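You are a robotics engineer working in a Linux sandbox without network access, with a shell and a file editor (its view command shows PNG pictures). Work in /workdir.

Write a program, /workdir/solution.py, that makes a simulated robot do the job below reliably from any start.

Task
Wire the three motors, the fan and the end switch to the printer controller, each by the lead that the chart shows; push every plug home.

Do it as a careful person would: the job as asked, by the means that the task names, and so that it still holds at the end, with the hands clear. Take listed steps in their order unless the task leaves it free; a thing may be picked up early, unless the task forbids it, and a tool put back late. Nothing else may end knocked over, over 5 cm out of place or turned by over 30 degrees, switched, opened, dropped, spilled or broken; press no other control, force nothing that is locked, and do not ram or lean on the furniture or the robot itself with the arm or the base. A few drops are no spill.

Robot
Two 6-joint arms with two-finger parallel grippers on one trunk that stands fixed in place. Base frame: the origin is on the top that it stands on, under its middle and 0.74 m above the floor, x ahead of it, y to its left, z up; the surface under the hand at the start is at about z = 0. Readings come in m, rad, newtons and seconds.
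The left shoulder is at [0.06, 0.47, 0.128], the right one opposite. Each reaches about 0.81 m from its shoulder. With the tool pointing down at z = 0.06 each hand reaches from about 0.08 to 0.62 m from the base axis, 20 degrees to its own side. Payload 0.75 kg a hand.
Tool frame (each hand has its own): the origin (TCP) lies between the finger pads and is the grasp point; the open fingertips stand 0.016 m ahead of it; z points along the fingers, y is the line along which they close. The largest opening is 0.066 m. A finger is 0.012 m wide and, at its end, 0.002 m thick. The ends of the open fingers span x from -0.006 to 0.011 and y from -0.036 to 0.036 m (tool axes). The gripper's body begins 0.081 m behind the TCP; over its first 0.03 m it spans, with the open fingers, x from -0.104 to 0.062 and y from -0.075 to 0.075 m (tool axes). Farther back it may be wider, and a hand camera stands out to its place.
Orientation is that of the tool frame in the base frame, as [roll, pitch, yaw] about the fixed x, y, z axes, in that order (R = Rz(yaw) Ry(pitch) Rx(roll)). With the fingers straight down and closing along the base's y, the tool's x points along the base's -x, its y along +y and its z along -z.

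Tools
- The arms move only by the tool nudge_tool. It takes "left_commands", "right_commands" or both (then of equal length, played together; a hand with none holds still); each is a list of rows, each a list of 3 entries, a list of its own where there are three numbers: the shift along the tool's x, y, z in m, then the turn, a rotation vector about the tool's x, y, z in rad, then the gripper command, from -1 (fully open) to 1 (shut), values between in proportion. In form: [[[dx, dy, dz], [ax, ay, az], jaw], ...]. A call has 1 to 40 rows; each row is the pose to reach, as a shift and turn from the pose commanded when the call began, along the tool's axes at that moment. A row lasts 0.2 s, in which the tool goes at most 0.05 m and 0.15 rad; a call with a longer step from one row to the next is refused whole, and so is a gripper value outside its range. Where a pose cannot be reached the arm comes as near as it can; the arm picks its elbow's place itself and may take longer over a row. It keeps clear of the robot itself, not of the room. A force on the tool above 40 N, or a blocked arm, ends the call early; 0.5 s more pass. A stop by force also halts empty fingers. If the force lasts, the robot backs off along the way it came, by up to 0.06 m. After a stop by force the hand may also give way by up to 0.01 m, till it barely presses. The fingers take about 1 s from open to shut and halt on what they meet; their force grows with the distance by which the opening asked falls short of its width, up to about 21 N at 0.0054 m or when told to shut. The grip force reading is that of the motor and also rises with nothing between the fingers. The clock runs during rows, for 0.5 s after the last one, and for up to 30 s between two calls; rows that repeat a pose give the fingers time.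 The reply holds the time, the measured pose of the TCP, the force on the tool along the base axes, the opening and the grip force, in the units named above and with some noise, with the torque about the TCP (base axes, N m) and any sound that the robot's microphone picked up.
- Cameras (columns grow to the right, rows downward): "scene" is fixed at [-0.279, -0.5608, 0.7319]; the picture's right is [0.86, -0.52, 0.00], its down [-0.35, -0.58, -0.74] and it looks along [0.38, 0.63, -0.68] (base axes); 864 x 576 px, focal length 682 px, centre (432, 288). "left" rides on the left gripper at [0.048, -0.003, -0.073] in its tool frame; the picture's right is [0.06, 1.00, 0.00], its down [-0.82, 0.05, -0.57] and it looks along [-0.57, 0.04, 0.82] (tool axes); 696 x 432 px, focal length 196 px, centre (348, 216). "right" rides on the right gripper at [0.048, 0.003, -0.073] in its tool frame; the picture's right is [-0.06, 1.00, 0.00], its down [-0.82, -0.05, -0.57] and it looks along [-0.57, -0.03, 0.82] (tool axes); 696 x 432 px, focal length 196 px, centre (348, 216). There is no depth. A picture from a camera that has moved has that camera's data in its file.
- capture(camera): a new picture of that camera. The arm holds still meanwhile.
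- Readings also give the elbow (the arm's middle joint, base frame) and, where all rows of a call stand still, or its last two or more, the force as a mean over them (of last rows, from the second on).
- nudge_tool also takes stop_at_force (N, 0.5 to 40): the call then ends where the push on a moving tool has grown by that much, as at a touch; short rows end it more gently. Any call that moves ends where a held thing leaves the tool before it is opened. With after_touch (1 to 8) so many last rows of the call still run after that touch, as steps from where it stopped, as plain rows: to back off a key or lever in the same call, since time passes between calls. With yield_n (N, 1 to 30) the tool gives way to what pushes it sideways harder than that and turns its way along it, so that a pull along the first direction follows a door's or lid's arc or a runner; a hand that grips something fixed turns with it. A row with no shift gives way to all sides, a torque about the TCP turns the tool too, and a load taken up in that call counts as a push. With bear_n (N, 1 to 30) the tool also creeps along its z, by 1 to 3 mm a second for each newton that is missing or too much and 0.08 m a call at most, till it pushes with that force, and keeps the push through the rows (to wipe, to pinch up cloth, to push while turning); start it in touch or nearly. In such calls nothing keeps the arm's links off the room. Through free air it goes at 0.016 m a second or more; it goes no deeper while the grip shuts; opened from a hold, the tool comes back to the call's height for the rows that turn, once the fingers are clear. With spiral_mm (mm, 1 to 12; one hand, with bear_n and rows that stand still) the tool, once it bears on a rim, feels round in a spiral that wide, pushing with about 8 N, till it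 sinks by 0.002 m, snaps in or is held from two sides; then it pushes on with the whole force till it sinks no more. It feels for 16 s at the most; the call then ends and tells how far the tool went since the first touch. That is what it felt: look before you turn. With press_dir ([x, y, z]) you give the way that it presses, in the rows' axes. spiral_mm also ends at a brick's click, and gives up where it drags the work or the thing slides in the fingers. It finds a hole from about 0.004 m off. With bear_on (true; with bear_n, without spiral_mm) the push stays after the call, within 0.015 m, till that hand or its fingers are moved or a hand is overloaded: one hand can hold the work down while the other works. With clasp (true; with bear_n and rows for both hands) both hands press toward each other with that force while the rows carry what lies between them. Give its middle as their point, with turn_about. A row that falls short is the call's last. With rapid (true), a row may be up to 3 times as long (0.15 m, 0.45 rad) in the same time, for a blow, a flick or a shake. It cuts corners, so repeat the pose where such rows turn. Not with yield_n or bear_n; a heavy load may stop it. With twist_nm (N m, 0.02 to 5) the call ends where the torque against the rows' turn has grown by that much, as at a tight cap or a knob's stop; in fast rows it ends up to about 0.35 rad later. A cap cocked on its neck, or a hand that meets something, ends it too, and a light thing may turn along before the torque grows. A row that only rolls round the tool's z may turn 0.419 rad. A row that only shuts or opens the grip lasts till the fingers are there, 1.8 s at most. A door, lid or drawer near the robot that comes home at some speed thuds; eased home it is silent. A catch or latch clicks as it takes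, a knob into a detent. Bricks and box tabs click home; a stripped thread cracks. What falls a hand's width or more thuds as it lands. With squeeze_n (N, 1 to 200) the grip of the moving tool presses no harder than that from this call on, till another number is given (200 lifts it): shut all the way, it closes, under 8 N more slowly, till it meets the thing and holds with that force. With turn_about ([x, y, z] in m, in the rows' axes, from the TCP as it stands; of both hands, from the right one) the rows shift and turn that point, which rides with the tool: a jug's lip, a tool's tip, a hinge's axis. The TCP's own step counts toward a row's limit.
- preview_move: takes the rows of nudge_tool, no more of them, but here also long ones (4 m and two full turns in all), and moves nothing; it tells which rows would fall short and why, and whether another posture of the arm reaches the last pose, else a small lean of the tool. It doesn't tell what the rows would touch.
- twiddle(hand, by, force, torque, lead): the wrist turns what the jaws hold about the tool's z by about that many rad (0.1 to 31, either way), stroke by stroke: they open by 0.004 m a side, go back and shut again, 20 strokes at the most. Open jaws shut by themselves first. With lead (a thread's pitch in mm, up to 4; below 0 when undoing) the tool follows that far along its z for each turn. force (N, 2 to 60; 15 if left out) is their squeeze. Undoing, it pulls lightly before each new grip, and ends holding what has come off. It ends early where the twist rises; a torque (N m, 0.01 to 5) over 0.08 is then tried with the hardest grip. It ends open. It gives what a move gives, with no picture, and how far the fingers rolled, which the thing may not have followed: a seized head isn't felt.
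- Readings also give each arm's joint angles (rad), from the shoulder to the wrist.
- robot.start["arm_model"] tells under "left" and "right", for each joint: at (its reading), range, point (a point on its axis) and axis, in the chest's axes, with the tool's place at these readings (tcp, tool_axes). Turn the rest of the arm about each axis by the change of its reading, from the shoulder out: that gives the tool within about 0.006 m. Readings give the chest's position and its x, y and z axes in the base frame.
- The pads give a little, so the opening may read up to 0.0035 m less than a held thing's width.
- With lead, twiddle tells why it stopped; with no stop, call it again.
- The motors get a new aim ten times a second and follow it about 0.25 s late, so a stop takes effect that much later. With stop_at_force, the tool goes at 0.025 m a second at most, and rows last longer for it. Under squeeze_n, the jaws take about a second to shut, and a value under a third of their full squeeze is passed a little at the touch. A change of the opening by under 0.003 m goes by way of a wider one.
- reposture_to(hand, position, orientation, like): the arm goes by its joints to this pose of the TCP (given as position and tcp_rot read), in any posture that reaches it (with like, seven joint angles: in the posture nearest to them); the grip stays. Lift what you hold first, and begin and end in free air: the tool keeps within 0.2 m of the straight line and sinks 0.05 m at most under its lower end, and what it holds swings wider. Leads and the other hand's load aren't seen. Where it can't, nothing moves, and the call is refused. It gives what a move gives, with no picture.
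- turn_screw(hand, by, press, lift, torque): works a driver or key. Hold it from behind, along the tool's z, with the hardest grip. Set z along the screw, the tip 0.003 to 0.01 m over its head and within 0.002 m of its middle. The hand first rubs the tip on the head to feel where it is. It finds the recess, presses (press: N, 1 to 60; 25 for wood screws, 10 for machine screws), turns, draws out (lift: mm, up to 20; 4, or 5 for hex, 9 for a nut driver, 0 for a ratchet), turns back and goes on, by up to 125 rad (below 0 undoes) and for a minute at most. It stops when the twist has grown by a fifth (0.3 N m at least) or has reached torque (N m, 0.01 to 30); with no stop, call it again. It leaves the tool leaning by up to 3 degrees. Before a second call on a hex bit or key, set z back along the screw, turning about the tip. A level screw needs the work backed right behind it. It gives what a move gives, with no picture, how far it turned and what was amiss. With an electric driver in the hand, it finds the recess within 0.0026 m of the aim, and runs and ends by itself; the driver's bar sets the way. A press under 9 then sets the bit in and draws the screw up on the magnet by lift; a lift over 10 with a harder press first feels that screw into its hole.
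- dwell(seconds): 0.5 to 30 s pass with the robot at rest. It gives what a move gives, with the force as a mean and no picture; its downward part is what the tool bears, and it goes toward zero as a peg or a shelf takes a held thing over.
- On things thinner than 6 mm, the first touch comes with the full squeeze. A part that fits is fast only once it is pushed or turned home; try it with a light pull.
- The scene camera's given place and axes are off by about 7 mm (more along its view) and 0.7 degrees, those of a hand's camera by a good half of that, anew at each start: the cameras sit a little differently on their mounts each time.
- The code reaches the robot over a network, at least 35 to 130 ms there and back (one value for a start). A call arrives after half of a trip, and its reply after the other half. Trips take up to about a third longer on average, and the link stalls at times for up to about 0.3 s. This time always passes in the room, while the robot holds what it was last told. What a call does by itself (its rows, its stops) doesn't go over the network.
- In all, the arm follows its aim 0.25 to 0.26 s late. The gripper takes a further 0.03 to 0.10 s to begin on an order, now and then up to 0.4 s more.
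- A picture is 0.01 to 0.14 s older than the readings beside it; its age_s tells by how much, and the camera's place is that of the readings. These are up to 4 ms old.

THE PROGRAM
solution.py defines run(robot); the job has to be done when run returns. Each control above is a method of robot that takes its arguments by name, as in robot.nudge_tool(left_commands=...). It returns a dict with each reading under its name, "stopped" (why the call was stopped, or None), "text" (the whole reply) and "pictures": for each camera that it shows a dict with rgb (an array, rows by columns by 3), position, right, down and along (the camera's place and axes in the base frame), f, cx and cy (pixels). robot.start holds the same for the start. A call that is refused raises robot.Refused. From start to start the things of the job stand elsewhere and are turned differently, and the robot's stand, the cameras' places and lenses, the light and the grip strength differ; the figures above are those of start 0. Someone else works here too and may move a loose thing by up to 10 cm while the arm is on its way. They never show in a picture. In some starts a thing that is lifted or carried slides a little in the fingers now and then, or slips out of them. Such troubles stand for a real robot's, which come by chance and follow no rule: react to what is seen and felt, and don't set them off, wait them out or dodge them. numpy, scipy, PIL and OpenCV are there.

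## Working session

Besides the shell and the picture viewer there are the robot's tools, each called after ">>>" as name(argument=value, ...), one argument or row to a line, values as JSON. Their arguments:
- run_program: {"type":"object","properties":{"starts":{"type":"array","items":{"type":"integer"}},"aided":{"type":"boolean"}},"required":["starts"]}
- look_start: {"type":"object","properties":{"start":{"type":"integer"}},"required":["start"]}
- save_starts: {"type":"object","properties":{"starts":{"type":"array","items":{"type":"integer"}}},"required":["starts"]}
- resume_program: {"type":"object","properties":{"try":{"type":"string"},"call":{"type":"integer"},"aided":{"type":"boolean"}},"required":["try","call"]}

Start 0 reads:
time_s: 0.0
left_position: [0.2747, 0.0888, 0.2799]
left_tcp_rot: [3.13, -0.007, 3.138]
left_ft_force: [0.5, -0.4, 0.0]
left_ft_torque: [0.03, -0.02, -0.01]
left_width: 0.0659
left_finger_force: 0.0
left_joint angles: [1.058, 0.33, 0.0, 0.946, 0.002, 1.88, 1.054]
left_elbow: [0.1321, 0.3324, 0.3944]
right_position: [0.3137, -0.1609, 0.2354]
right_tcp_rot: [-3.131, -0.009, -3.136]
right_ft_force: [0.1, 0.7, 0.5]
right_ft_torque: [0.01, 0.01, -0.02]
right_width: 0.0661
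right_finger_force: 0.0
right_joint angles: [0.883, 0.148, 0.0, 1.358, 0.0, 1.649, 0.876]
right_elbow: [0.1259, -0.3882, 0.4168]
chest position: [-0.0, 0.0001, 0.1281]
chest axes: [[1.0, 0.0004, 0.0], [-0.0004, 1.0, 0.0], [0.0, 0.0, 1.0]]
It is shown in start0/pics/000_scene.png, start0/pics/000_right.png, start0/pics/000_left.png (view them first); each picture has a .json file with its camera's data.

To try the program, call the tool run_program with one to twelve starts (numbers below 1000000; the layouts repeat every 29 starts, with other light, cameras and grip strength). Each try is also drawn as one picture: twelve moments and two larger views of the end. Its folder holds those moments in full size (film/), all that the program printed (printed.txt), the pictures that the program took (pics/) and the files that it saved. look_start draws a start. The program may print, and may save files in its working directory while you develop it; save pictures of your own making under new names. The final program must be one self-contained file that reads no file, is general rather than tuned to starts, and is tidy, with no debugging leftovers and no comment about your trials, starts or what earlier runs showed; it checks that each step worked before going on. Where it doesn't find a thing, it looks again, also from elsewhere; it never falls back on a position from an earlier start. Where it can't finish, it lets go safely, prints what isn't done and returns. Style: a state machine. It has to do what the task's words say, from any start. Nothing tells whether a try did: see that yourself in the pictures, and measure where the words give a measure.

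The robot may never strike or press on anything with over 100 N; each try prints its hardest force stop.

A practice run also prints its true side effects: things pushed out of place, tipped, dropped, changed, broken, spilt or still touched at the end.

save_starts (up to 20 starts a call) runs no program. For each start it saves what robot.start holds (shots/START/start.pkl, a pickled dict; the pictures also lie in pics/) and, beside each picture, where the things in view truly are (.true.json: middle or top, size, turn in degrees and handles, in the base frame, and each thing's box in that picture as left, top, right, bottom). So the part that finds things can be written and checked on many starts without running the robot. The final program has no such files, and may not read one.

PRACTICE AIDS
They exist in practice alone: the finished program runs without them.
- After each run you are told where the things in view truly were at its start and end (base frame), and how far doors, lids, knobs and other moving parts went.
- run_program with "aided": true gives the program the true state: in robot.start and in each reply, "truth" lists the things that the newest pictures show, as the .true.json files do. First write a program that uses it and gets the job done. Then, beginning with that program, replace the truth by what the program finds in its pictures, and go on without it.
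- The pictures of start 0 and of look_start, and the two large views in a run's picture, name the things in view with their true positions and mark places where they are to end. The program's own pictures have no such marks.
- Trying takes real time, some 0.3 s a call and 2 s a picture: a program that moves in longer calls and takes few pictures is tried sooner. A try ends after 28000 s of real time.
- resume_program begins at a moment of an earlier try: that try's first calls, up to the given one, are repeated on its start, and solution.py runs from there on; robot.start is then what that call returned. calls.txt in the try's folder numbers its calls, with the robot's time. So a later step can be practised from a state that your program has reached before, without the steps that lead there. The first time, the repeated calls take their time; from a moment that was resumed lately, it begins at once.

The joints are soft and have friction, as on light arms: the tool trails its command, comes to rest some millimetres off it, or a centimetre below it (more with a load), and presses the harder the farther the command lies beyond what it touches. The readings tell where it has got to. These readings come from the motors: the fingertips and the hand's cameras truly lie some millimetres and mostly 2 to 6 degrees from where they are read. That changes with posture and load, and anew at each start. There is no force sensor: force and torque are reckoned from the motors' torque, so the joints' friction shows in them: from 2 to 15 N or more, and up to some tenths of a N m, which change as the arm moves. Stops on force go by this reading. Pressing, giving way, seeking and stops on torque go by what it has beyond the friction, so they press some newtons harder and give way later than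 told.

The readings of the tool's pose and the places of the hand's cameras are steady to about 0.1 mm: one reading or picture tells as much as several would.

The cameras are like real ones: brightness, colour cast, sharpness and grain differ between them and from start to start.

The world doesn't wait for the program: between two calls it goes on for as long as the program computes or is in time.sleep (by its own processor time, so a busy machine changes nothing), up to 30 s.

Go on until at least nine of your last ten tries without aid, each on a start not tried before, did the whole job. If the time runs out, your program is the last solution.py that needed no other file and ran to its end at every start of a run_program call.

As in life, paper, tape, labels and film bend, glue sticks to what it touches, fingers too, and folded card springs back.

```bash
cd /workdir; ls -laR . | head -50; cat start0/pics/*.json; nproc; free -g; python3 -c "import cv2,scipy,numpy,sys;print(cv2.__version__,scipy.__version__,numpy.__version__,sys.version)"; pip list 2>/dev/null
```

```text
.:
total 16
drwxr-xr-x  4 agent agent 4096 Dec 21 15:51 .
drwxr-xr-x 22 root  root  4096 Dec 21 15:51 ..
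drwxr-xr-x  2 agent agent 4096 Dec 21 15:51 pics
drwxr-xr-x  3 agent agent 4096 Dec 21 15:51 start0

./pics:
total 8
drwxr-xr-x 2 agent agent 4096 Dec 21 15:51 .
drwxr-xr-x 4 agent agent 4096 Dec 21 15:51 ..

./start0:
total 12
drwxr-xr-x 3 agent agent 4096 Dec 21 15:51 .
drwxr-xr-x 4 agent agent 4096 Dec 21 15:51 ..
drwxr-xr-x 2 agent agent 4096 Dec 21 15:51 pics

./start0/pics:
total 1408
drwxr-xr-x 2 agent agent   4096 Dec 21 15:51 .
drwxr-xr-x 3 agent agent   4096 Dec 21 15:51 ..
-rw-r--r-- 1 agent agent    196 Jan  1  1970 000_left.json
-rw-r--r-- 1 agent agent 385243 Jan  1  1970 000_left.png
-rw-r--r-- 1 agent agent    201 Jan  1  1970 000_right.json
-rw-r--r-- 1 agent agent 379526 Jan  1  1970 000_right.png
-rw-r--r-- 1 agent agent    198 Jan  1  1970 000_scene.json
-rw-r--r-- 1 agent agent 648730 Jan  1  1970 000_scene.png
{"position": [0.2268, 0.0838, 0.3534], "right": [-0.0554, 0.9984, 0.0139], "down": [0.8205, 0.0377, 0.5704], "along": [0.569, 0.0431, -0.8212], "f": 196.0, "cx": 348.0, "cy": 216.0, "age_s": 0.04}{"position": [0.2671, -0.1582, 0.3092], "right": [0.0551, 0.9984, -0.0107], "down": [0.8216, -0.0393, 0.5688], "along": [0.5675, -0.0401, -0.8224], "f": 196.0, "cx": 348.0, "cy": 216.0, "age_s": 0.033}{"position": [-0.279, -0.5608, 0.7319], "right": [0.8572, -0.515, 0.0], "down": [-0.3484, -0.5799, -0.7365], "along": [0.3793, 0.6313, -0.6765], "f": 681.7, "cx": 432.0, "cy": 288.0, "age_s": 0.064}2
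               total        used        free      shared  buff/cache   available
Mem:               3           0           3           0           0           3
Swap:              0           0           0
4.12.0 1.16.1 2.3.5 3.13.15 (main, Aug  5 2026, 12:25:43) [GCC 15.3.0]
```

View /workdir/start0/pics/000_scene.png

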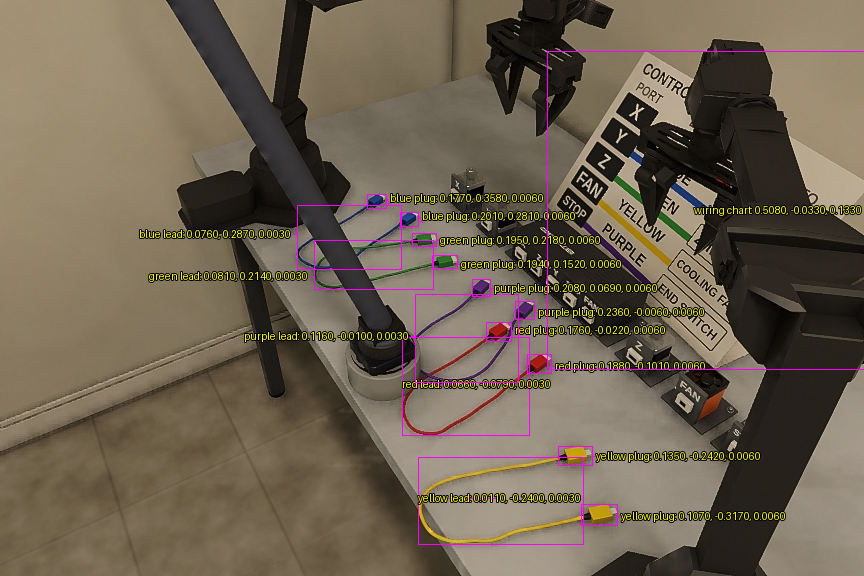

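View /workdir/start0/pics/000_right.png

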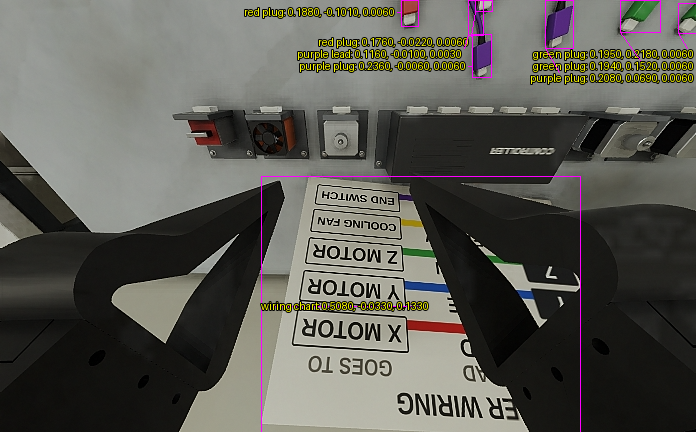

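View /workdir/start0/pics/000_left.png

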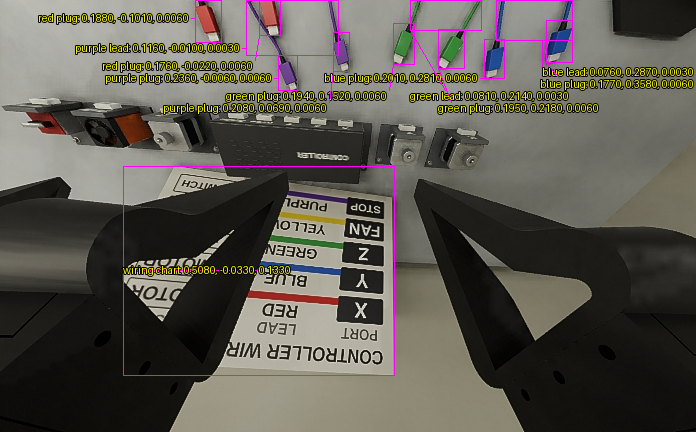

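>>> save_starts(
  starts=[0,1,2,3,4,5,6,7,8,9,10,11,12,13,14,15,16,17,18,19],
)

```text
shots/0: start.pkl, pics/000_scene.true.json, pics/000_right.true.json, pics/000_left.true.json
shots/1: start.pkl, pics/000_scene.true.json, pics/000_right.true.json, pics/000_left.true.json
shots/2: start.pkl, pics/000_scene.true.json, pics/000_right.true.json, pics/000_left.true.json
shots/3: start.pkl, pics/000_scene.true.json, pics/000_right.true.json, pics/000_left.true.json
shots/4: start.pkl, pics/000_scene.true.json, pics/000_right.true.json, pics/000_left.true.json
shots/5: start.pkl, pics/000_scene.true.json, pics/000_right.true.json, pics/000_left.true.json
shots/6: start.pkl, pics/000_scene.true.json, pics/000_right.true.json, pics/000_left.true.json
shots/7: start.pkl, pics/000_scene.true.json, pics/000_right.true.json, pics/000_left.true.json
shots/8: start.pkl, pics/000_scene.true.json, pics/000_right.true.json, pics/000_left.true.json
shots/9: start.pkl, pics/000_scene.true.json, pics/000_right.true.json, pics/000_left.true.json
shots/10: start.pkl, pics/000_scene.true.json, pics/000_right.true.json, pics/000_left.true.json
shots/11: start.pkl, pics/000_scene.true.json, pics/000_right.true.json, pics/000_left.true.json
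shots/12: start.pkl, pics/000_scene.true.json, pics/000_right.true.json, pics/000_left.true.json
shots/13: start.pkl, pics/000_scene.true.json, pics/000_right.true.json, pics/000_left.true.json
shots/14: start.pkl, pics/000_scene.true.json, pics/000_right.true.json, pics/000_left.true.json
shots/15: start.pkl, pics/000_scene.true.json, pics/000_right.true.json, pics/000_left.true.json
shots/16: start.pkl, pics/000_scene.true.json, pics/000_right.true.json, pics/000_left.true.json
shots/17: start.pkl, pics/000_scene.true.json, pics/000_right.true.json, pics/000_left.true.json
shots/18: start.pkl, pics/000_scene.true.json, pics/000_right.true.json, pics/000_left.true.json
shots/19: start.pkl, pics/000_scene.true.json, pics/000_right.true.json, pics/000_left.true.json
```

```bash
cd /workdir; mkdir -p v; cat > mont.py <<'E'
import sys,cv2,numpy as np
def mont(files,cols,out,scale=1.0,crop=None):
    ims=[]
    for f in files:
        im=cv2.imread(f) if isinstance(f,str) else f
        if crop: im=im[crop[1]:crop[3],crop[0]:crop[2]]
        im=cv2.resize(im,None,fx=scale,fy=scale,interpolation=cv2.INTER_CUBIC if scale>1 else cv2.INTER_AREA)
        ims.append(im)
    H=max(i.shape[0] for i in ims);W=max(i.shape[1] for i in ims)
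    ims=[cv2.copyMakeBorder(i,0,H-i.shape[0],0,W-i.shape[1],cv2.BORDER_CONSTANT) for i in ims]
    while len(ims)%cols: ims.append(np.zeros_like(ims[0]))
    cv2.imwrite(out,np.vstack([np.hstack(ims[i:i+cols]) for i in range(0,len(ims),cols)]))
E
python3 -c "
from mont import *
mont([f'shots/{i}/pics/000_scene.png' for i in range(1,7)],2,'v/a.png')
mont([f'shots/{i}/pics/000_{c}.png' for i in range(1,4) for c in ('left','right')],2,'v/b.png',1.25)
"
python3 - <<'E'
import json
for s in range(20):
    t={}
    for c in ('scene','left','right'):
        for th in json.load(open(f'/workdir/shots/{s}/pics/000_{c}.true.json'))['things']:
            t[(th['name'],tuple(th['centre']))]=th
    print(s,[(k[0].replace(' plug',''),k[1][0],k[1][1],v.get('yaw')) for k,v in sorted(t.items(),key=lambda kv:-kv[0][1][1]) if 'lead' not in k[0]])
E
```

```text
0 [('blue', 0.177, 0.358, -73.0), ('blue', 0.201, 0.281, -74.0), ('green', 0.195, 0.218, -110.0), ('green', 0.194, 0.152, -104.0), ('purple', 0.208, 0.069, -69.0), ('purple', 0.236, -0.006, -69.0), ('red', 0.176, -0.022, -81.0), ('wiring chart', 0.508, -0.033, -96.0), ('red', 0.188, -0.101, -81.0), ('yellow', 0.135, -0.242, -110.0), ('yellow', 0.107, -0.317, -110.0)]
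1 [('blue', 0.249, 0.357, -118.0), ('blue', 0.212, 0.286, -118.0), ('green', 0.154, 0.277, -70.0), ('green', 0.18, 0.211, -64.0), ('purple', 0.204, 0.119, -114.0), ('wiring chart', 0.512, 0.097, -92.0), ('purple', 0.166, 0.049, -118.0), ('red', 0.173, -0.082, -119.0), ('red', 0.135, -0.152, -119.0), ('yellow', 0.182, -0.203, -92.0), ('yellow', 0.179, -0.283, -92.0)]
2 [('blue', 0.239, 0.303, -87.0), ('blue', 0.243, 0.223, -87.0), ('green', 0.124, 0.142, -101.0), ('green', 0.109, 0.064, -101.0), ('wiring chart', 0.524, -0.057, -89.0), ('purple', 0.202, -0.075, -83.0), ('red', 0.138, -0.101, -120.0), ('purple', 0.212, -0.154, -83.0), ('red', 0.098, -0.17, -120.0), ('yellow', 0.13, -0.213, -90.0), ('yellow', 0.131, -0.293, -90.0)]
3 [('blue', 0.129, 0.292, -121.0), ('green', 0.191, 0.193, -83.0), ('green', 0.2, 0.113, -83.0), ('purple', 0.22, 0.04, -69.0), ('purple', 0.248, -0.035, -69.0), ('wiring chart', 0.501, -0.097, -94.0), ('red', 0.246, -0.098, -93.0), ('yellow', 0.101, -0.163, -111.0), ('red', 0.242, -0.178, -93.0), ('yellow', 0.071, -0.237, -111.0)]
4 [('blue', 0.312, 0.45, -126.0), ('blue', 0.266, 0.386, -126.0), ('green', 0.147, 0.222, -58.0), ('green', 0.163, 0.156, -55.0), ('purple', 0.207, 0.096, -86.0), ('purple', 0.211, 0.02, -90.0), ('red', 0.159, -0.097, -67.0), ('red', 0.191, -0.171, -67.0), ('yellow', 0.227, -0.267, -100.0), ('yellow', 0.213, -0.346, -100.0)]
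5 [('blue', 0.182, 0.375, -113.0), ('green', 0.233, 0.315, -84.0), ('blue', 0.151, 0.301, -113.0), ('green', 0.241, 0.236, -84.0), ('wiring chart', 0.509, 0.068, -94.0), ('purple', 0.165, 0.062, -88.0), ('purple', 0.167, -0.018, -88.0), ('red', 0.258, -0.104, -89.0), ('red', 0.259, -0.184, -89.0), ('yellow', 0.156, -0.231, -106.0), ('yellow', 0.134, -0.308, -106.0)]
6 [('blue', 0.132, 0.368, -53.0), ('blue', 0.18, 0.304, -53.0), ('green', 0.158, 0.181, -67.0), ('green', 0.189, 0.107, -69.0), ('purple', 0.2, 0.003, -105.0), ('purple', 0.178, -0.073, -104.0), ('wiring chart', 0.517, -0.089, -87.0), ('red', 0.139, -0.124, -69.0), ('yellow', 0.09, -0.182, -81.0), ('red', 0.17, -0.198, -68.0), ('yellow', 0.096, -0.265, -84.0)]
7 [('blue', 0.19, 0.349, -124.0), ('blue', 0.145, 0.283, -124.0), ('green', 0.205, 0.19, -93.0), ('green', 0.198, 0.115, -87.0), ('purple', 0.212, 0.068, -123.0), ('red', 0.099, 0.004, -94.0), ('wiring chart', 0.525, 0.004, -89.0), ('purple', 0.169, 0.001, -123.0), ('red', 0.094, -0.076, -94.0), ('yellow', 0.123, -0.257, -123.0), ('yellow', 0.079, -0.323, -123.0)]
8 [('blue', 0.055, 0.303, -78.0), ('blue', 0.072, 0.225, -79.0), ('green', 0.195, 0.192, -116.0), ('green', 0.16, 0.12, -116.0), ('purple', 0.185, 0.059, -53.0), ('purple', 0.233, -0.005, -54.0), ('wiring chart', 0.527, -0.075, -90.0), ('red', 0.231, -0.118, -109.0), ('red', 0.205, -0.194, -109.0), ('yellow', 0.21, -0.32, -89.0), ('yellow', 0.211, -0.4, -89.0)]
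9 [('blue', 0.238, 0.324, -85.0), ('blue', 0.246, 0.244, -85.0), ('green', 0.191, 0.185, -65.0), ('green', 0.224, 0.112, -65.0), ('red', 0.143, 0.013, -97.0), ('wiring chart', 0.52, -0.025, -87.0), ('purple', 0.249, -0.03, -84.0), ('red', 0.133, -0.076, -100.0), ('purple', 0.257, -0.11, -85.0), ('yellow', 0.121, -0.257, -82.0), ('yellow', 0.132, -0.336, -82.0)]
10 [('blue', 0.196, 0.34, -104.0), ('blue', 0.176, 0.262, -104.0), ('green', 0.25, 0.167, -106.0), ('green', 0.228, 0.09, -106.0), ('purple', 0.172, 0.008, -105.0), ('red', 0.243, -0.014, -109.0), ('purple', 0.152, -0.07, -105.0), ('red', 0.217, -0.09, -109.0), ('wiring chart', 0.511, -0.107, -88.0), ('yellow', 0.178, -0.259, -61.0), ('yellow', 0.217, -0.329, -61.0)]
11 [('blue', 0.228, 0.228, -101.0), ('blue', 0.213, 0.149, -101.0), ('green', 0.119, 0.147, -79.0), ('green', 0.132, 0.071, -81.0), ('wiring chart', 0.507, 0.071, -86.0), ('purple', 0.234, 0.034, -100.0), ('purple', 0.222, -0.045, -98.0), ('red', 0.252, -0.148, -109.0), ('red', 0.226, -0.224, -109.0), ('yellow', 0.167, -0.249, -53.0), ('yellow', 0.215, -0.313, -53.0)]
12 [('blue', 0.073, 0.252, -80.0), ('blue', 0.087, 0.173, -80.0), ('green', 0.119, 0.085, -100.0), ('purple', 0.221, 0.041, -98.0), ('green', 0.105, 0.006, -100.0), ('wiring chart', 0.498, -0.018, -88.0), ('purple', 0.21, -0.038, -98.0), ('red', 0.211, -0.095, -88.0), ('red', 0.214, -0.175, -88.0), ('yellow', 0.243, -0.268, -98.0), ('yellow', 0.232, -0.347, -98.0)]
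13 [('blue', 0.126, 0.234, -116.0), ('blue', 0.091, 0.162, -116.0), ('green', 0.237, 0.128, -95.0), ('purple', 0.176, 0.065, -64.0), ('green', 0.23, 0.049, -95.0), ('wiring chart', 0.516, 0.018, -86.0), ('purple', 0.19, -0.016, -61.0), ('red', 0.216, -0.075, -77.0), ('red', 0.227, -0.148, -81.0), ('yellow', 0.188, -0.246, -61.0), ('yellow', 0.227, -0.316, -61.0)]
14 [('blue', 0.089, 0.333, -59.0), ('blue', 0.129, 0.264, -61.0), ('green', 0.148, 0.181, -121.0), ('green', 0.107, 0.111, -115.0), ('wiring chart', 0.498, 0.056, -89.0), ('purple', 0.187, 0.021, -65.0), ('purple', 0.221, -0.051, -65.0), ('red', 0.134, -0.064, -93.0), ('red', 0.129, -0.144, -94.0), ('yellow', 0.233, -0.152, -89.0), ('yellow', 0.234, -0.232, -89.0)]
15 [('blue', 0.24, 0.332, -117.0), ('blue', 0.205, 0.261, -117.0), ('green', 0.194, 0.157, -109.0), ('green', 0.169, 0.082, -109.0), ('purple', 0.171, 0.006, -109.0), ('red', 0.25, 0.003, -110.0), ('wiring chart', 0.523, -0.018, -89.0), ('purple', 0.146, -0.07, -109.0), ('red', 0.222, -0.072, -110.0), ('yellow', 0.16, -0.299, -75.0), ('yellow', 0.18, -0.376, -75.0)]
16 [('blue', 0.232, 0.366, -103.0), ('blue', 0.214, 0.288, -103.0), ('green', 0.245, 0.237, -82.0), ('green', 0.256, 0.158, -82.0), ('purple', 0.155, 0.01, -58.0), ('wiring chart', 0.513, 0.001, -87.0), ('purple', 0.197, -0.058, -58.0), ('red', 0.131, -0.092, -70.0), ('red', 0.159, -0.166, -70.0), ('yellow', 0.179, -0.249, -129.0), ('yellow', 0.118, -0.307, -127.0)]
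17 [('blue', 0.209, 0.401, -74.0), ('blue', 0.231, 0.324, -74.0), ('green', 0.178, 0.183, -52.0), ('green', 0.229, 0.121, -52.0), ('wiring chart', 0.503, 0.118, -90.0), ('purple', 0.216, 0.065, -80.0), ('purple', 0.224, -0.01, -84.0), ('red', 0.213, -0.168, -64.0), ('red', 0.249, -0.239, -64.0), ('yellow', 0.169, -0.267, -98.0), ('yellow', 0.157, -0.347, -98.0)]
18 [('blue', 0.249, 0.359, -111.0), ('blue', 0.22, 0.284, -111.0), ('green', 0.19, 0.21, -71.0), ('green', 0.217, 0.134, -71.0), ('purple', 0.237, 0.071, -79.0), ('red', 0.141, 0.004, -81.0), ('purple', 0.252, -0.007, -79.0), ('wiring chart', 0.493, -0.033, -90.0), ('red', 0.162, -0.08, -79.0), ('yellow', 0.132, -0.222, -115.0)]
19 [('blue', 0.074, 0.244, -110.0), ('green', 0.145, 0.202, -89.0), ('blue', 0.046, 0.168, -111.0), ('green', 0.134, 0.143, -79.0), ('purple', 0.219, 0.029, -114.0), ('wiring chart', 0.516, 0.012, -94.0), ('purple', 0.174, -0.036, -121.0), ('yellow', 0.159, -0.148, -79.0), ('red', 0.246, -0.162, -98.0), ('yellow', 0.173, -0.227, -79.0), ('red', 0.234, -0.241, -98.0)]
```

View /workdir/v/a.png

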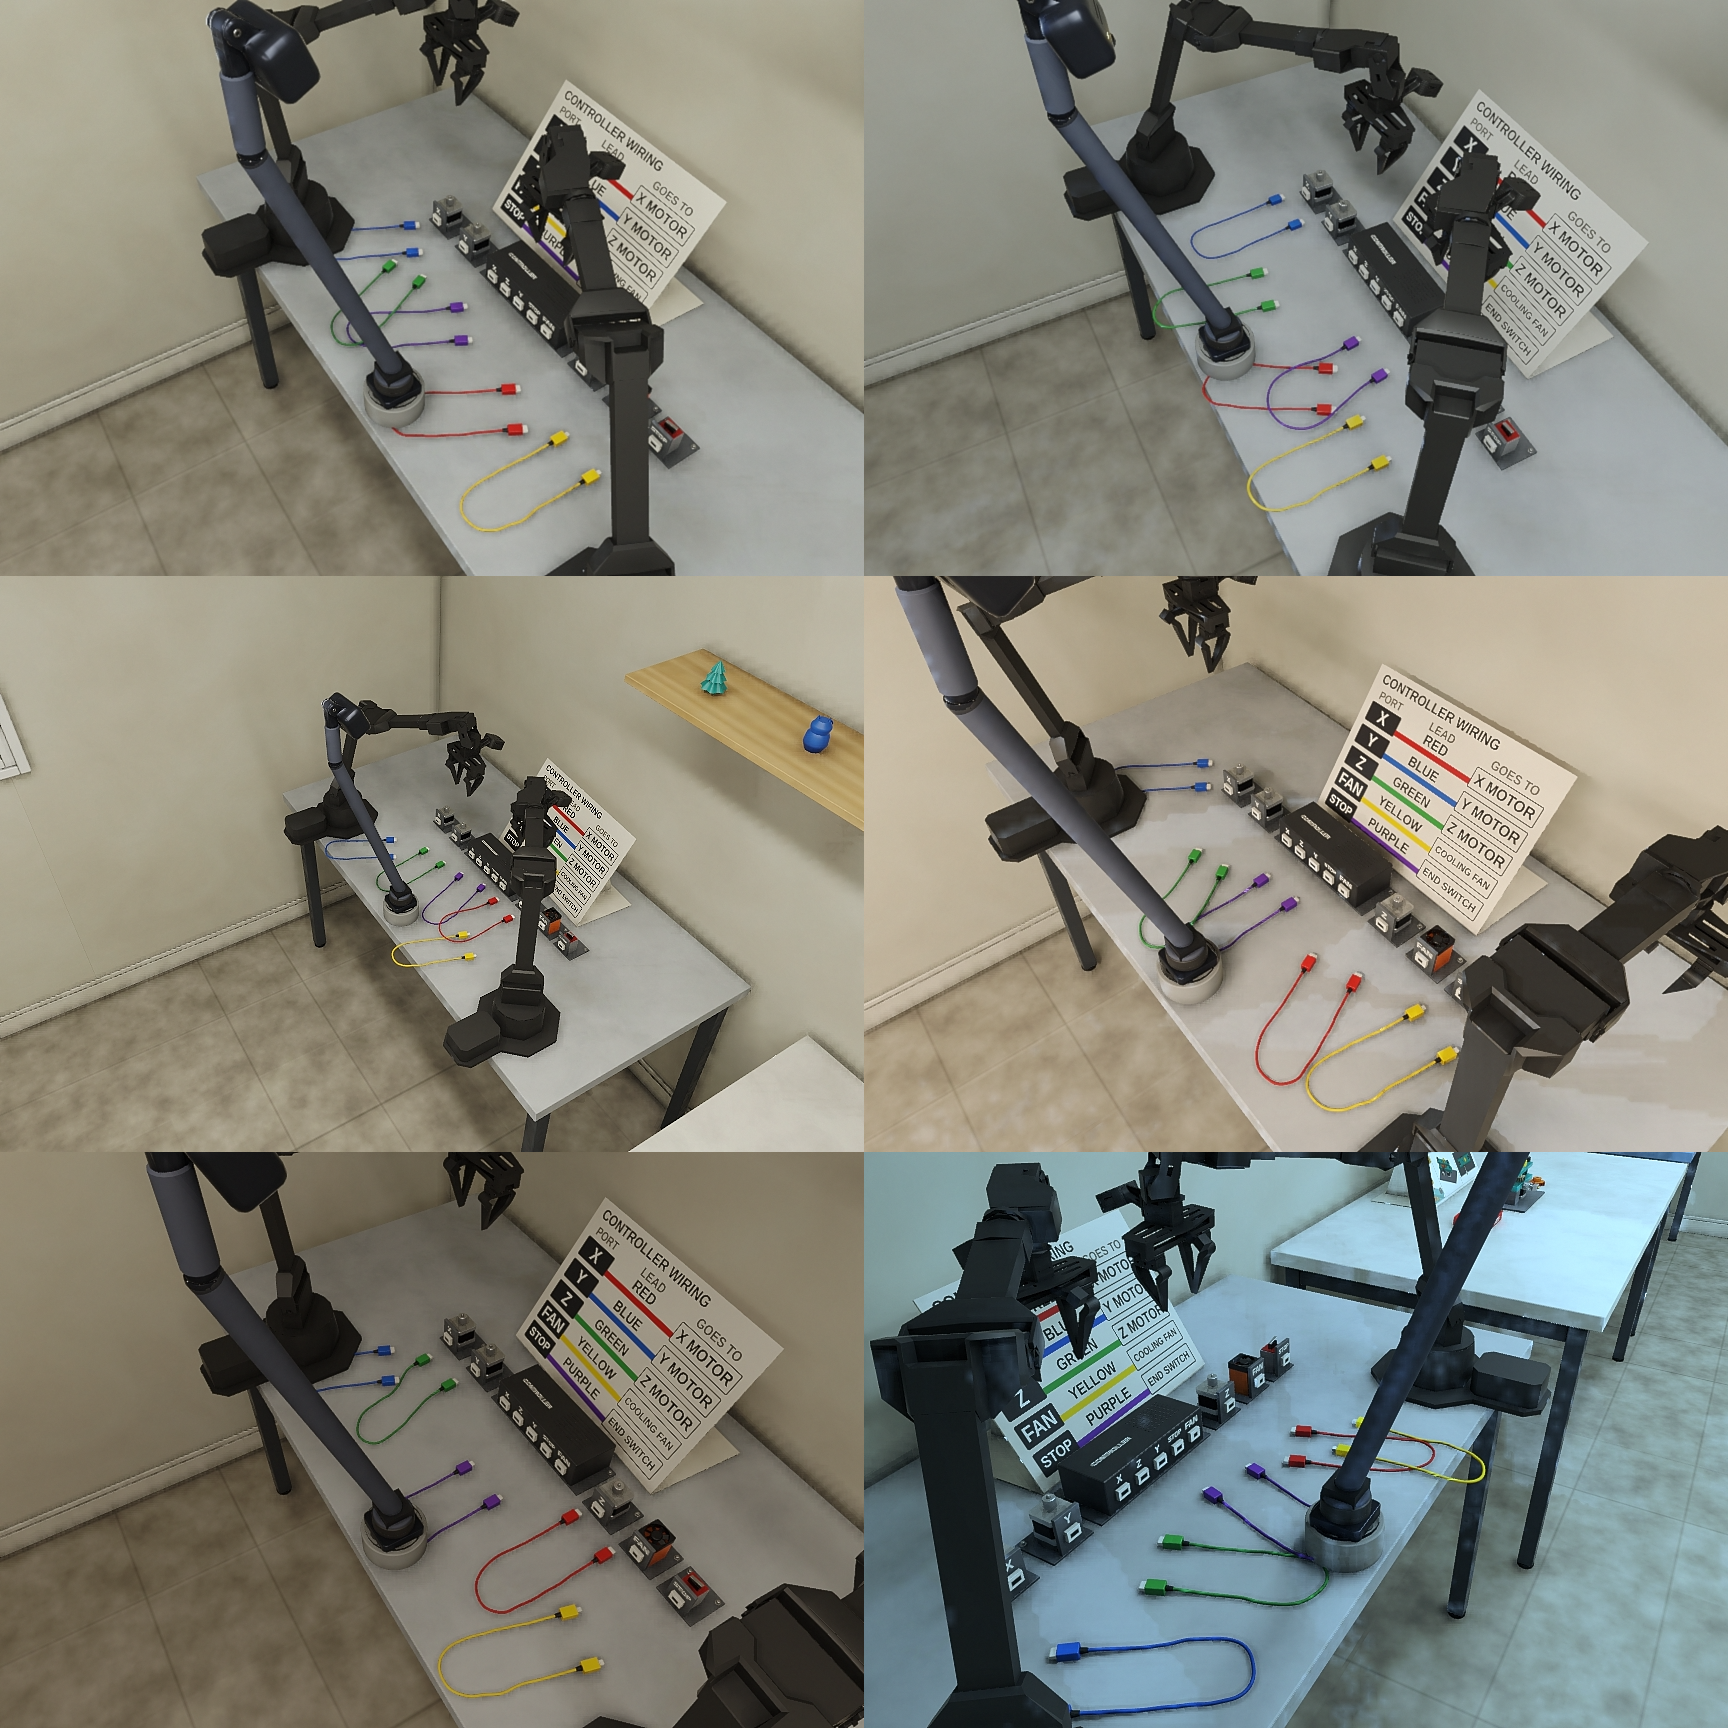

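View /workdir/v/b.png

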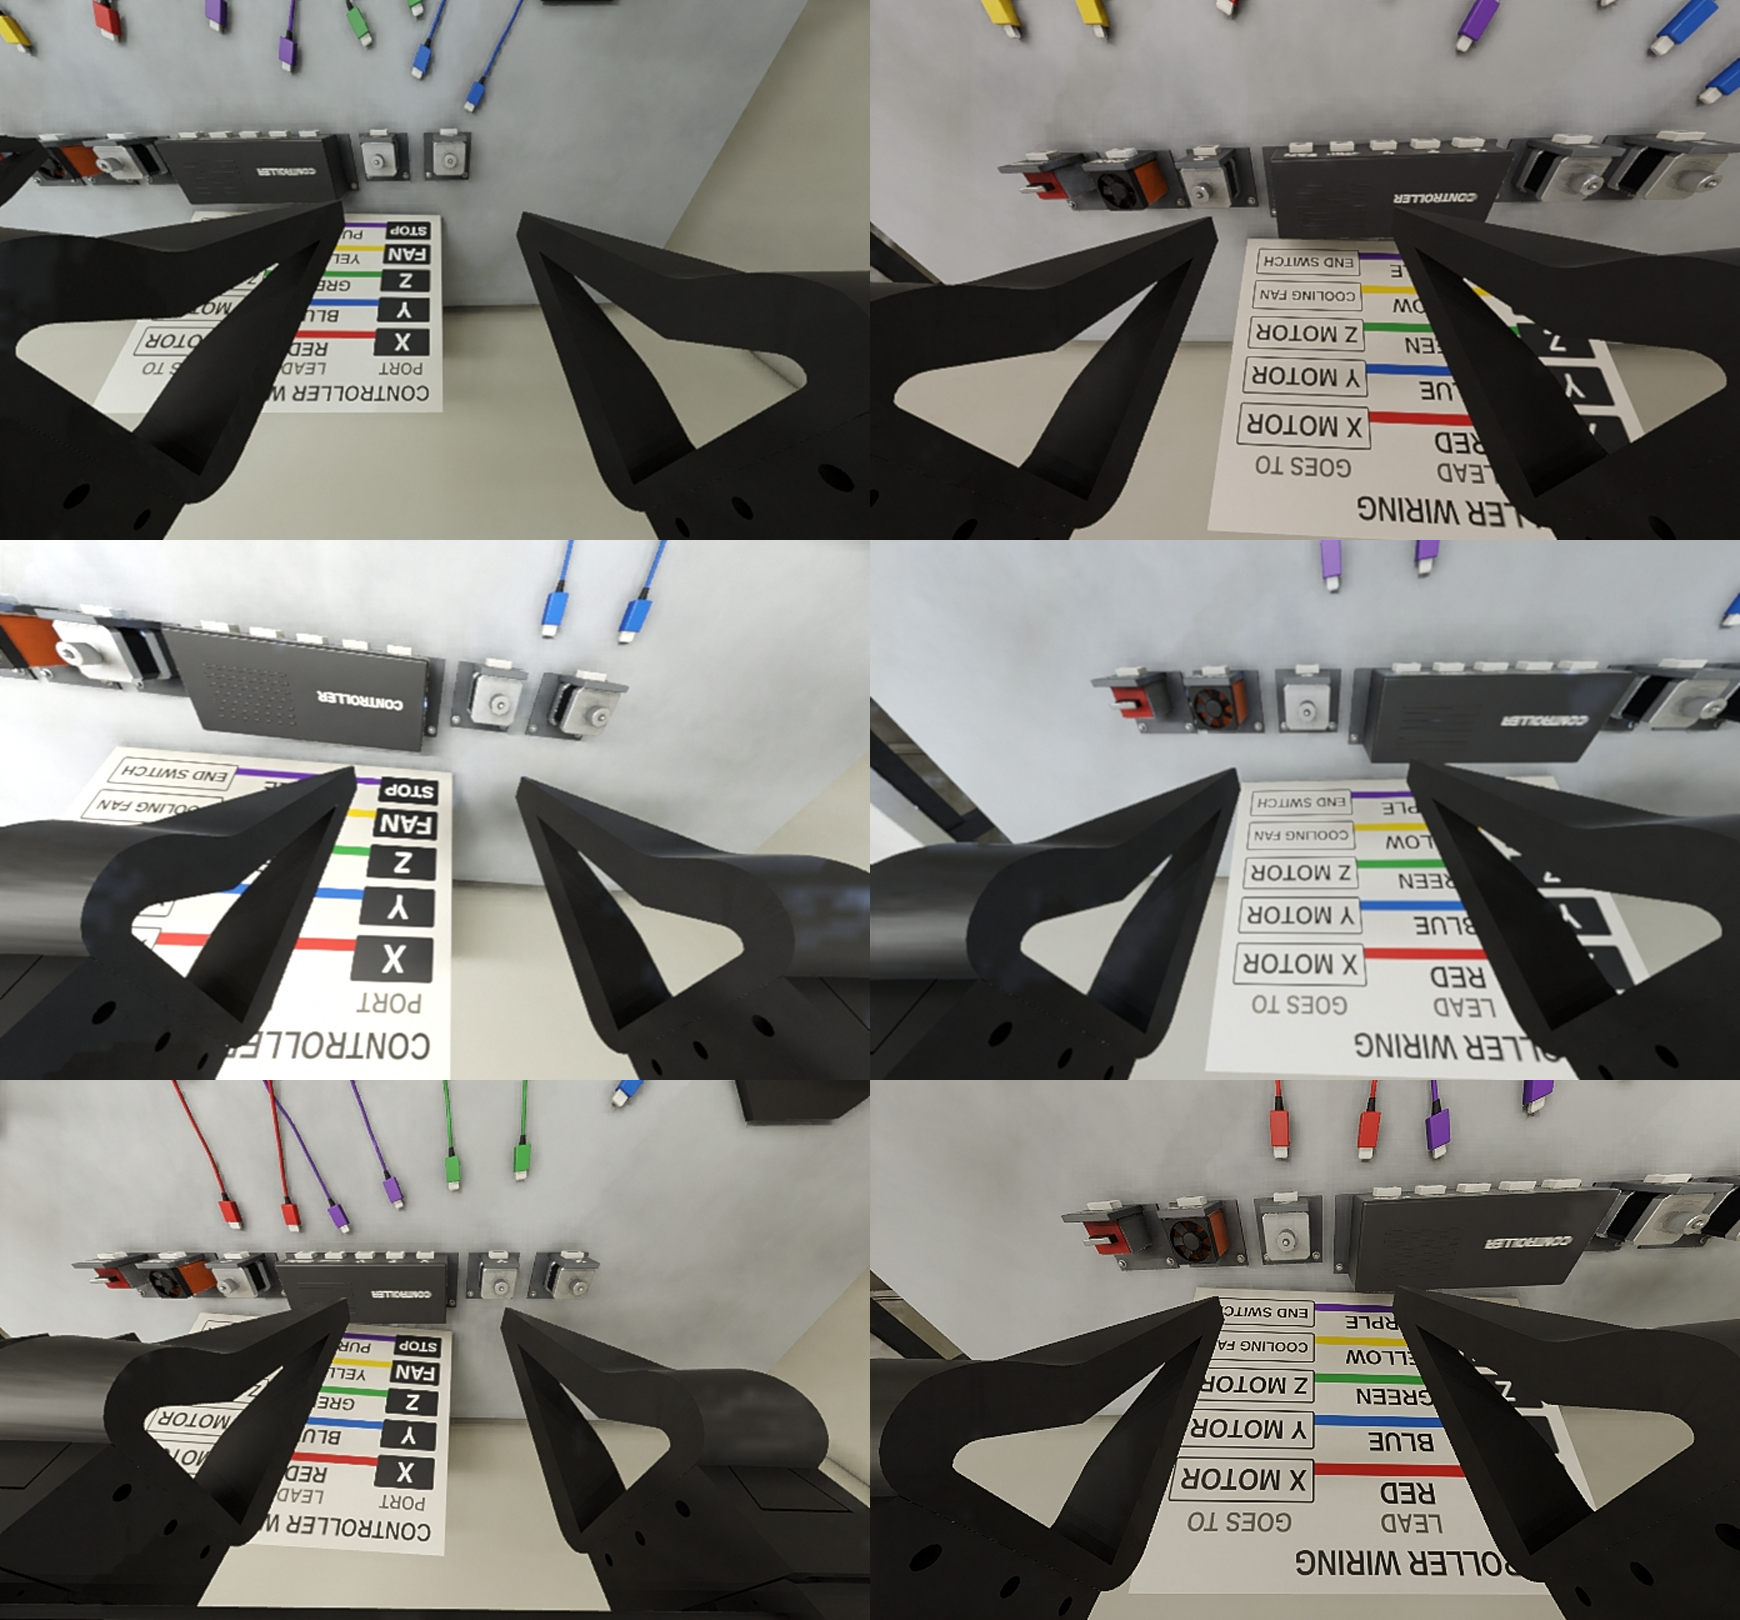

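```bash
cd /workdir; cat > geo.py <<'E'
import numpy as np,pickle,cv2
def proj(c,P):
    d=np.asarray(P,float)-c['position']
    z=d@c['along']
    return np.stack([c['cx']+c['f']*(d@c['right'])/z,c['cy']+c['f']*(d@c['down'])/z],-1)
E
python3 - <<'E'
from geo import *
from mont import *
import json
ims=[]
for s in range(20):
    d=pickle.load(open(f'shots/{s}/start.pkl','rb'))
    c=d['pictures']['scene']
    ch=None
    for cc in ('scene','left','right'):
        for th in json.load(open(f'/workdir/shots/{s}/pics/000_{cc}.true.json'))['things']:
            if 'chart' in th['name']: ch=th
    y0=ch['centre'][1] if ch else 0
    Y,Z=np.meshgrid(np.linspace(y0+.36,y0-.36,900),np.linspace(.09,-.02,138))
    P=np.stack([np.full_like(Y,.335),Y,Z],-1)
    uv=proj(c,P).astype(np.float32)
    im=cv2.remap(c['rgb'][...,::-1].copy(),uv[...,0],uv[...,1],cv2.INTER_CUBIC)
    cv2.putText(im,str(s),(2,20),0,.7,(0,0,255),2)
    ims.append(im)
    print(s,c['position'],c['f'],[(d['pictures'][k]['f']) for k in ('left','right')],d['left_position'],d['right_position'],d['chest position'])
mont(ims,2,'v/a.png')
E
```

```text
0 [-0.279  -0.5608  0.7319] 681.7 [196.0, 196.0] [0.2747, 0.0888, 0.2799] [0.3137, -0.1609, 0.2354] [-0.0, 0.0001, 0.1281]
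1 [-0.3752 -0.6705  1.0752] 791.3 [196.0, 196.0] [0.2984, 0.2939, 0.3443] [0.2876, -0.0241, 0.2337] [-0.0, -0.0001, 0.128]
2 [-0.2536 -0.7413  1.1196] 791.3 [196.0, 196.0] [0.3327, 0.1165, 0.2345] [0.3109, -0.1664, 0.2351] [-0.0001, -0.0, 0.128]
3 [-0.766  -1.3733  1.5978] 791.3 [196.0, 196.0] [0.2707, 0.1001, 0.2869] [0.3126, -0.1631, 0.2352] [-0.0001, 0.0002, 0.1281]
4 [-0.2556 -0.5884  0.8938] 672.7 [196.0, 196.0] [0.2652, 0.3243, 0.3311] [0.3954, -0.4703, 0.2035] [-0.0, -0.0, 0.1281]
5 [-0.2438 -0.4948  0.9427] 694.0 [196.0, 196.0] [0.3096, 0.282, 0.3218] [0.3955, -0.4706, 0.2035] [-0.0001, 0.0001, 0.128]
6 [-0.3084  0.6481  0.6453] 745.6 [196.0, 196.0] [0.3367, 0.1048, 0.2343] [0.3297, -0.1242, 0.2348] [-0.0002, 0.0002, 0.128]
7 [-0.0297  0.5339  0.8869] 665.9 [196.0, 196.0] [0.3346, 0.1108, 0.2348] [0.2682, -0.1068, 0.2796] [0.0001, -0.0, 0.128]
8 [-0.1202  0.4383  0.915 ] 604.7 [196.0, 196.0] [0.3267, 0.131, 0.2347] [0.2671, -0.1076, 0.2814] [-0.0001, -0.0, 0.1282]
9 [-0.4356  0.6181  0.4087] 791.3 [196.0, 196.0] [0.311, 0.1672, 0.2352] [0.3323, -0.1155, 0.2348] [-0.0, -0.0, 0.1281]
10 [-0.2454 -0.467   0.8329] 609.3 [196.0, 196.0] [0.3282, 0.13, 0.2347] [0.3207, -0.1467, 0.2609] [0.0001, 0.0003, 0.1281]
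11 [-0.3343  0.5772  0.6284] 745.8 [196.0, 196.0] [0.3332, 0.1147, 0.2343] [0.3154, -0.1575, 0.235] [0.0, 0.0001, 0.1281]
12 [-0.2685  0.3869  0.8637] 604.6 [196.0, 196.0] [0.3204, 0.1483, 0.2352] [0.3123, -0.1639, 0.274] [-0.0001, -0.0002, 0.1279]
13 [-0.443   0.6048  0.4092] 747.9 [196.0, 196.0] [0.3197, 0.1493, 0.2595] [0.311, -0.1677, 0.262] [0.0001, 0.0, 0.1281]
14 [-0.0614  0.037   1.0443] 532.9 [196.0, 196.0] [0.3281, 0.1296, 0.2351] [0.3089, -0.1697, 0.2349] [0.0001, 0.0001, 0.128]
15 [-0.3561  0.4313  0.7766] 637.5 [196.0, 196.0] [0.3211, 0.1453, 0.235] [0.3369, -0.1054, 0.2343] [0.0001, 0.0002, 0.1282]
16 [-0.4033  0.5528  0.6523] 791.3 [196.0, 196.0] [0.3364, 0.1056, 0.2561] [0.3134, -0.1621, 0.2349] [-0.0, -0.0, 0.128]
17 [-0.1935 -0.089   1.0261] 574.0 [196.0, 196.0] [0.3316, 0.1201, 0.2348] [0.3151, -0.1579, 0.2358] [-0.0001, -0.0, 0.1279]
18 [-0.3171  0.4674  0.813 ] 651.5 [196.0, 196.0] [0.33, 0.125, 0.2723] [0.3142, -0.1618, 0.2356] [-0.0001, -0.0001, 0.1281]
19 [-0.1827  0.5724  0.7915] 672.8 [196.0, 196.0] [0.3259, 0.1342, 0.2351] [0.3234, -0.1399, 0.2344] [0.0, 0.0001, 0.128]
```

View /workdir/v/a.png

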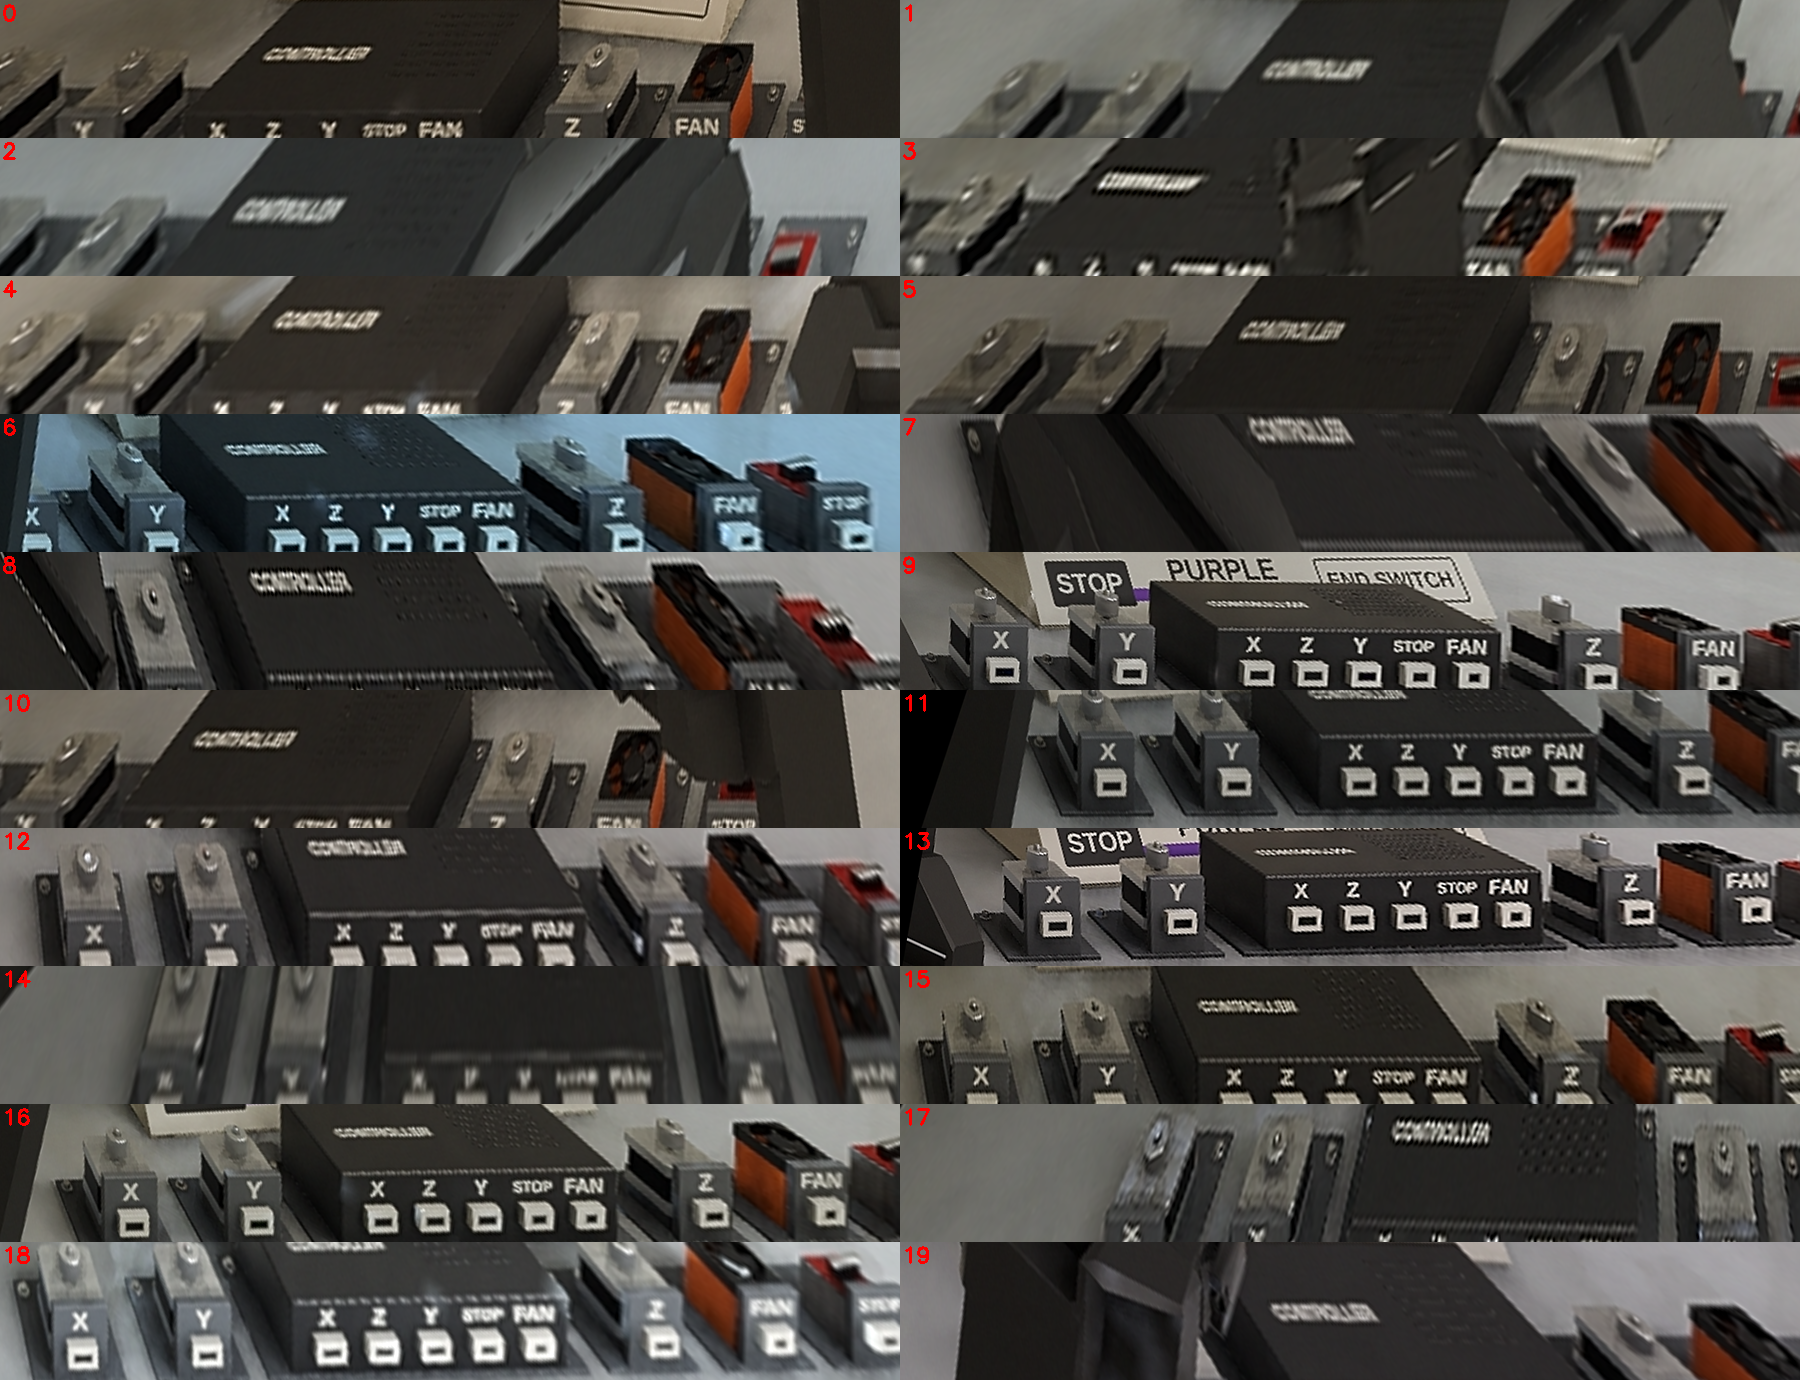

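```bash
cd /workdir; cat > xlib.py <<'E'
import numpy as np, pickle, cv2
from scipy.spatial.transform import Rotation as Rot
def rot(rpy): return Rot.from_euler('xyz',rpy).as_matrix()
def Rz(a): return Rot.from_euler('z',a).as_matrix()
def Ry(a): return Rot.from_euler('y',a).as_matrix()
DOWN=np.diag([-1.,1,-1])
class X:
    def __init__(s,robot):
        s.r=robot; s.last=robot.start; s.log=[]; s.jaw={'left':-1,'right':-1}
    def pose(s,h): return np.array(s.last[h+'_position']),rot(s.last[h+'_tcp_rot'])
    def rec(s,tag,r):
        s.last=r; s.log.append((tag,dict(r)))
    def go(s,h,p=None,R=None,jaw=None,step=0.03,hold=1,tag='',**kw):
        p0,R0=s.pose(h)
        if p is None: p=p0
        if R is None: R=R0
        if jaw is not None: s.jaw[h]=jaw
        d=R0.T@(np.array(p)-p0); w=Rot.from_matrix(R0.T@R).as_rotvec()
        return s.rel(h,d,w,step,hold,tag,**kw)
    def rel(s,h,d,w=(0,0,0),step=0.03,hold=1,tag='',**kw):
        d=np.array(d,float);w=np.array(w,float)
        n=int(max(1,np.ceil(np.linalg.norm(d)/step),np.ceil(np.linalg.norm(w)/0.12)))
        rows=[[(d*min(k,n)/n).tolist(),(w*min(k,n)/n).tolist(),s.jaw[h]] for k in range(1,n+1+hold)]
        r=s.r.nudge_tool(**{h+'_commands':rows},**kw); s.rec(tag,r)
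        print(tag,h,'t',r['time_s'],r[h+'_position'],r[h+'_tcp_rot'],'F',r[h+'_ft_force'],'w',r[h+'_width'],r[h+'_finger_force'],r['stopped'],list(r.get('pictures',{})))
        return r
    def cap(s,c,tag=''):
        r=s.r.capture(camera=c); s.log.append((tag,dict(r))); return r
    def save(s): pickle.dump(s.log,open('log.pkl','wb'))
E
cat > body.py <<'E'
def run(robot):
    x=X(robot)
    r=x.go('left',[0.22,0.25,0.22],DOWN)
    print(r['text']); print(r.keys())
    r=x.go('right',[0.2,-0.15,0.2],DOWN)
    r=x.cap('right','a'); print(r['text']); print(r.keys()); print(r.get('truth'))
    x.cap('left','a'); x.cap('scene','a')
    for p in ([0.24,-0.15,0.1],[0.27,-0.15,0.05],[0.27,-0.06,0.05],[0.28,-0.0,0.035],[0.28,-0.2,0.035],[0.28,-0.27,0.035]):
        x.go('right',p,DOWN); x.go('right',p,DOWN); x.cap('right',str(p))
    x.go('right',[0.19,-0.1,0.08],DOWN);x.go('right',[0.19,-0.1,0.04],DOWN); x.cap('right','plug')
    x.go('right',[0.15,-0.1,0.04],DOWN); x.cap('right','plug')
    x.go('right',jaw=1,hold=5); x.cap('right','shut')
    x.cap('scene','b')
    x.save()
E
cat xlib.py body.py > solution.py
```

```text
(no output)
```

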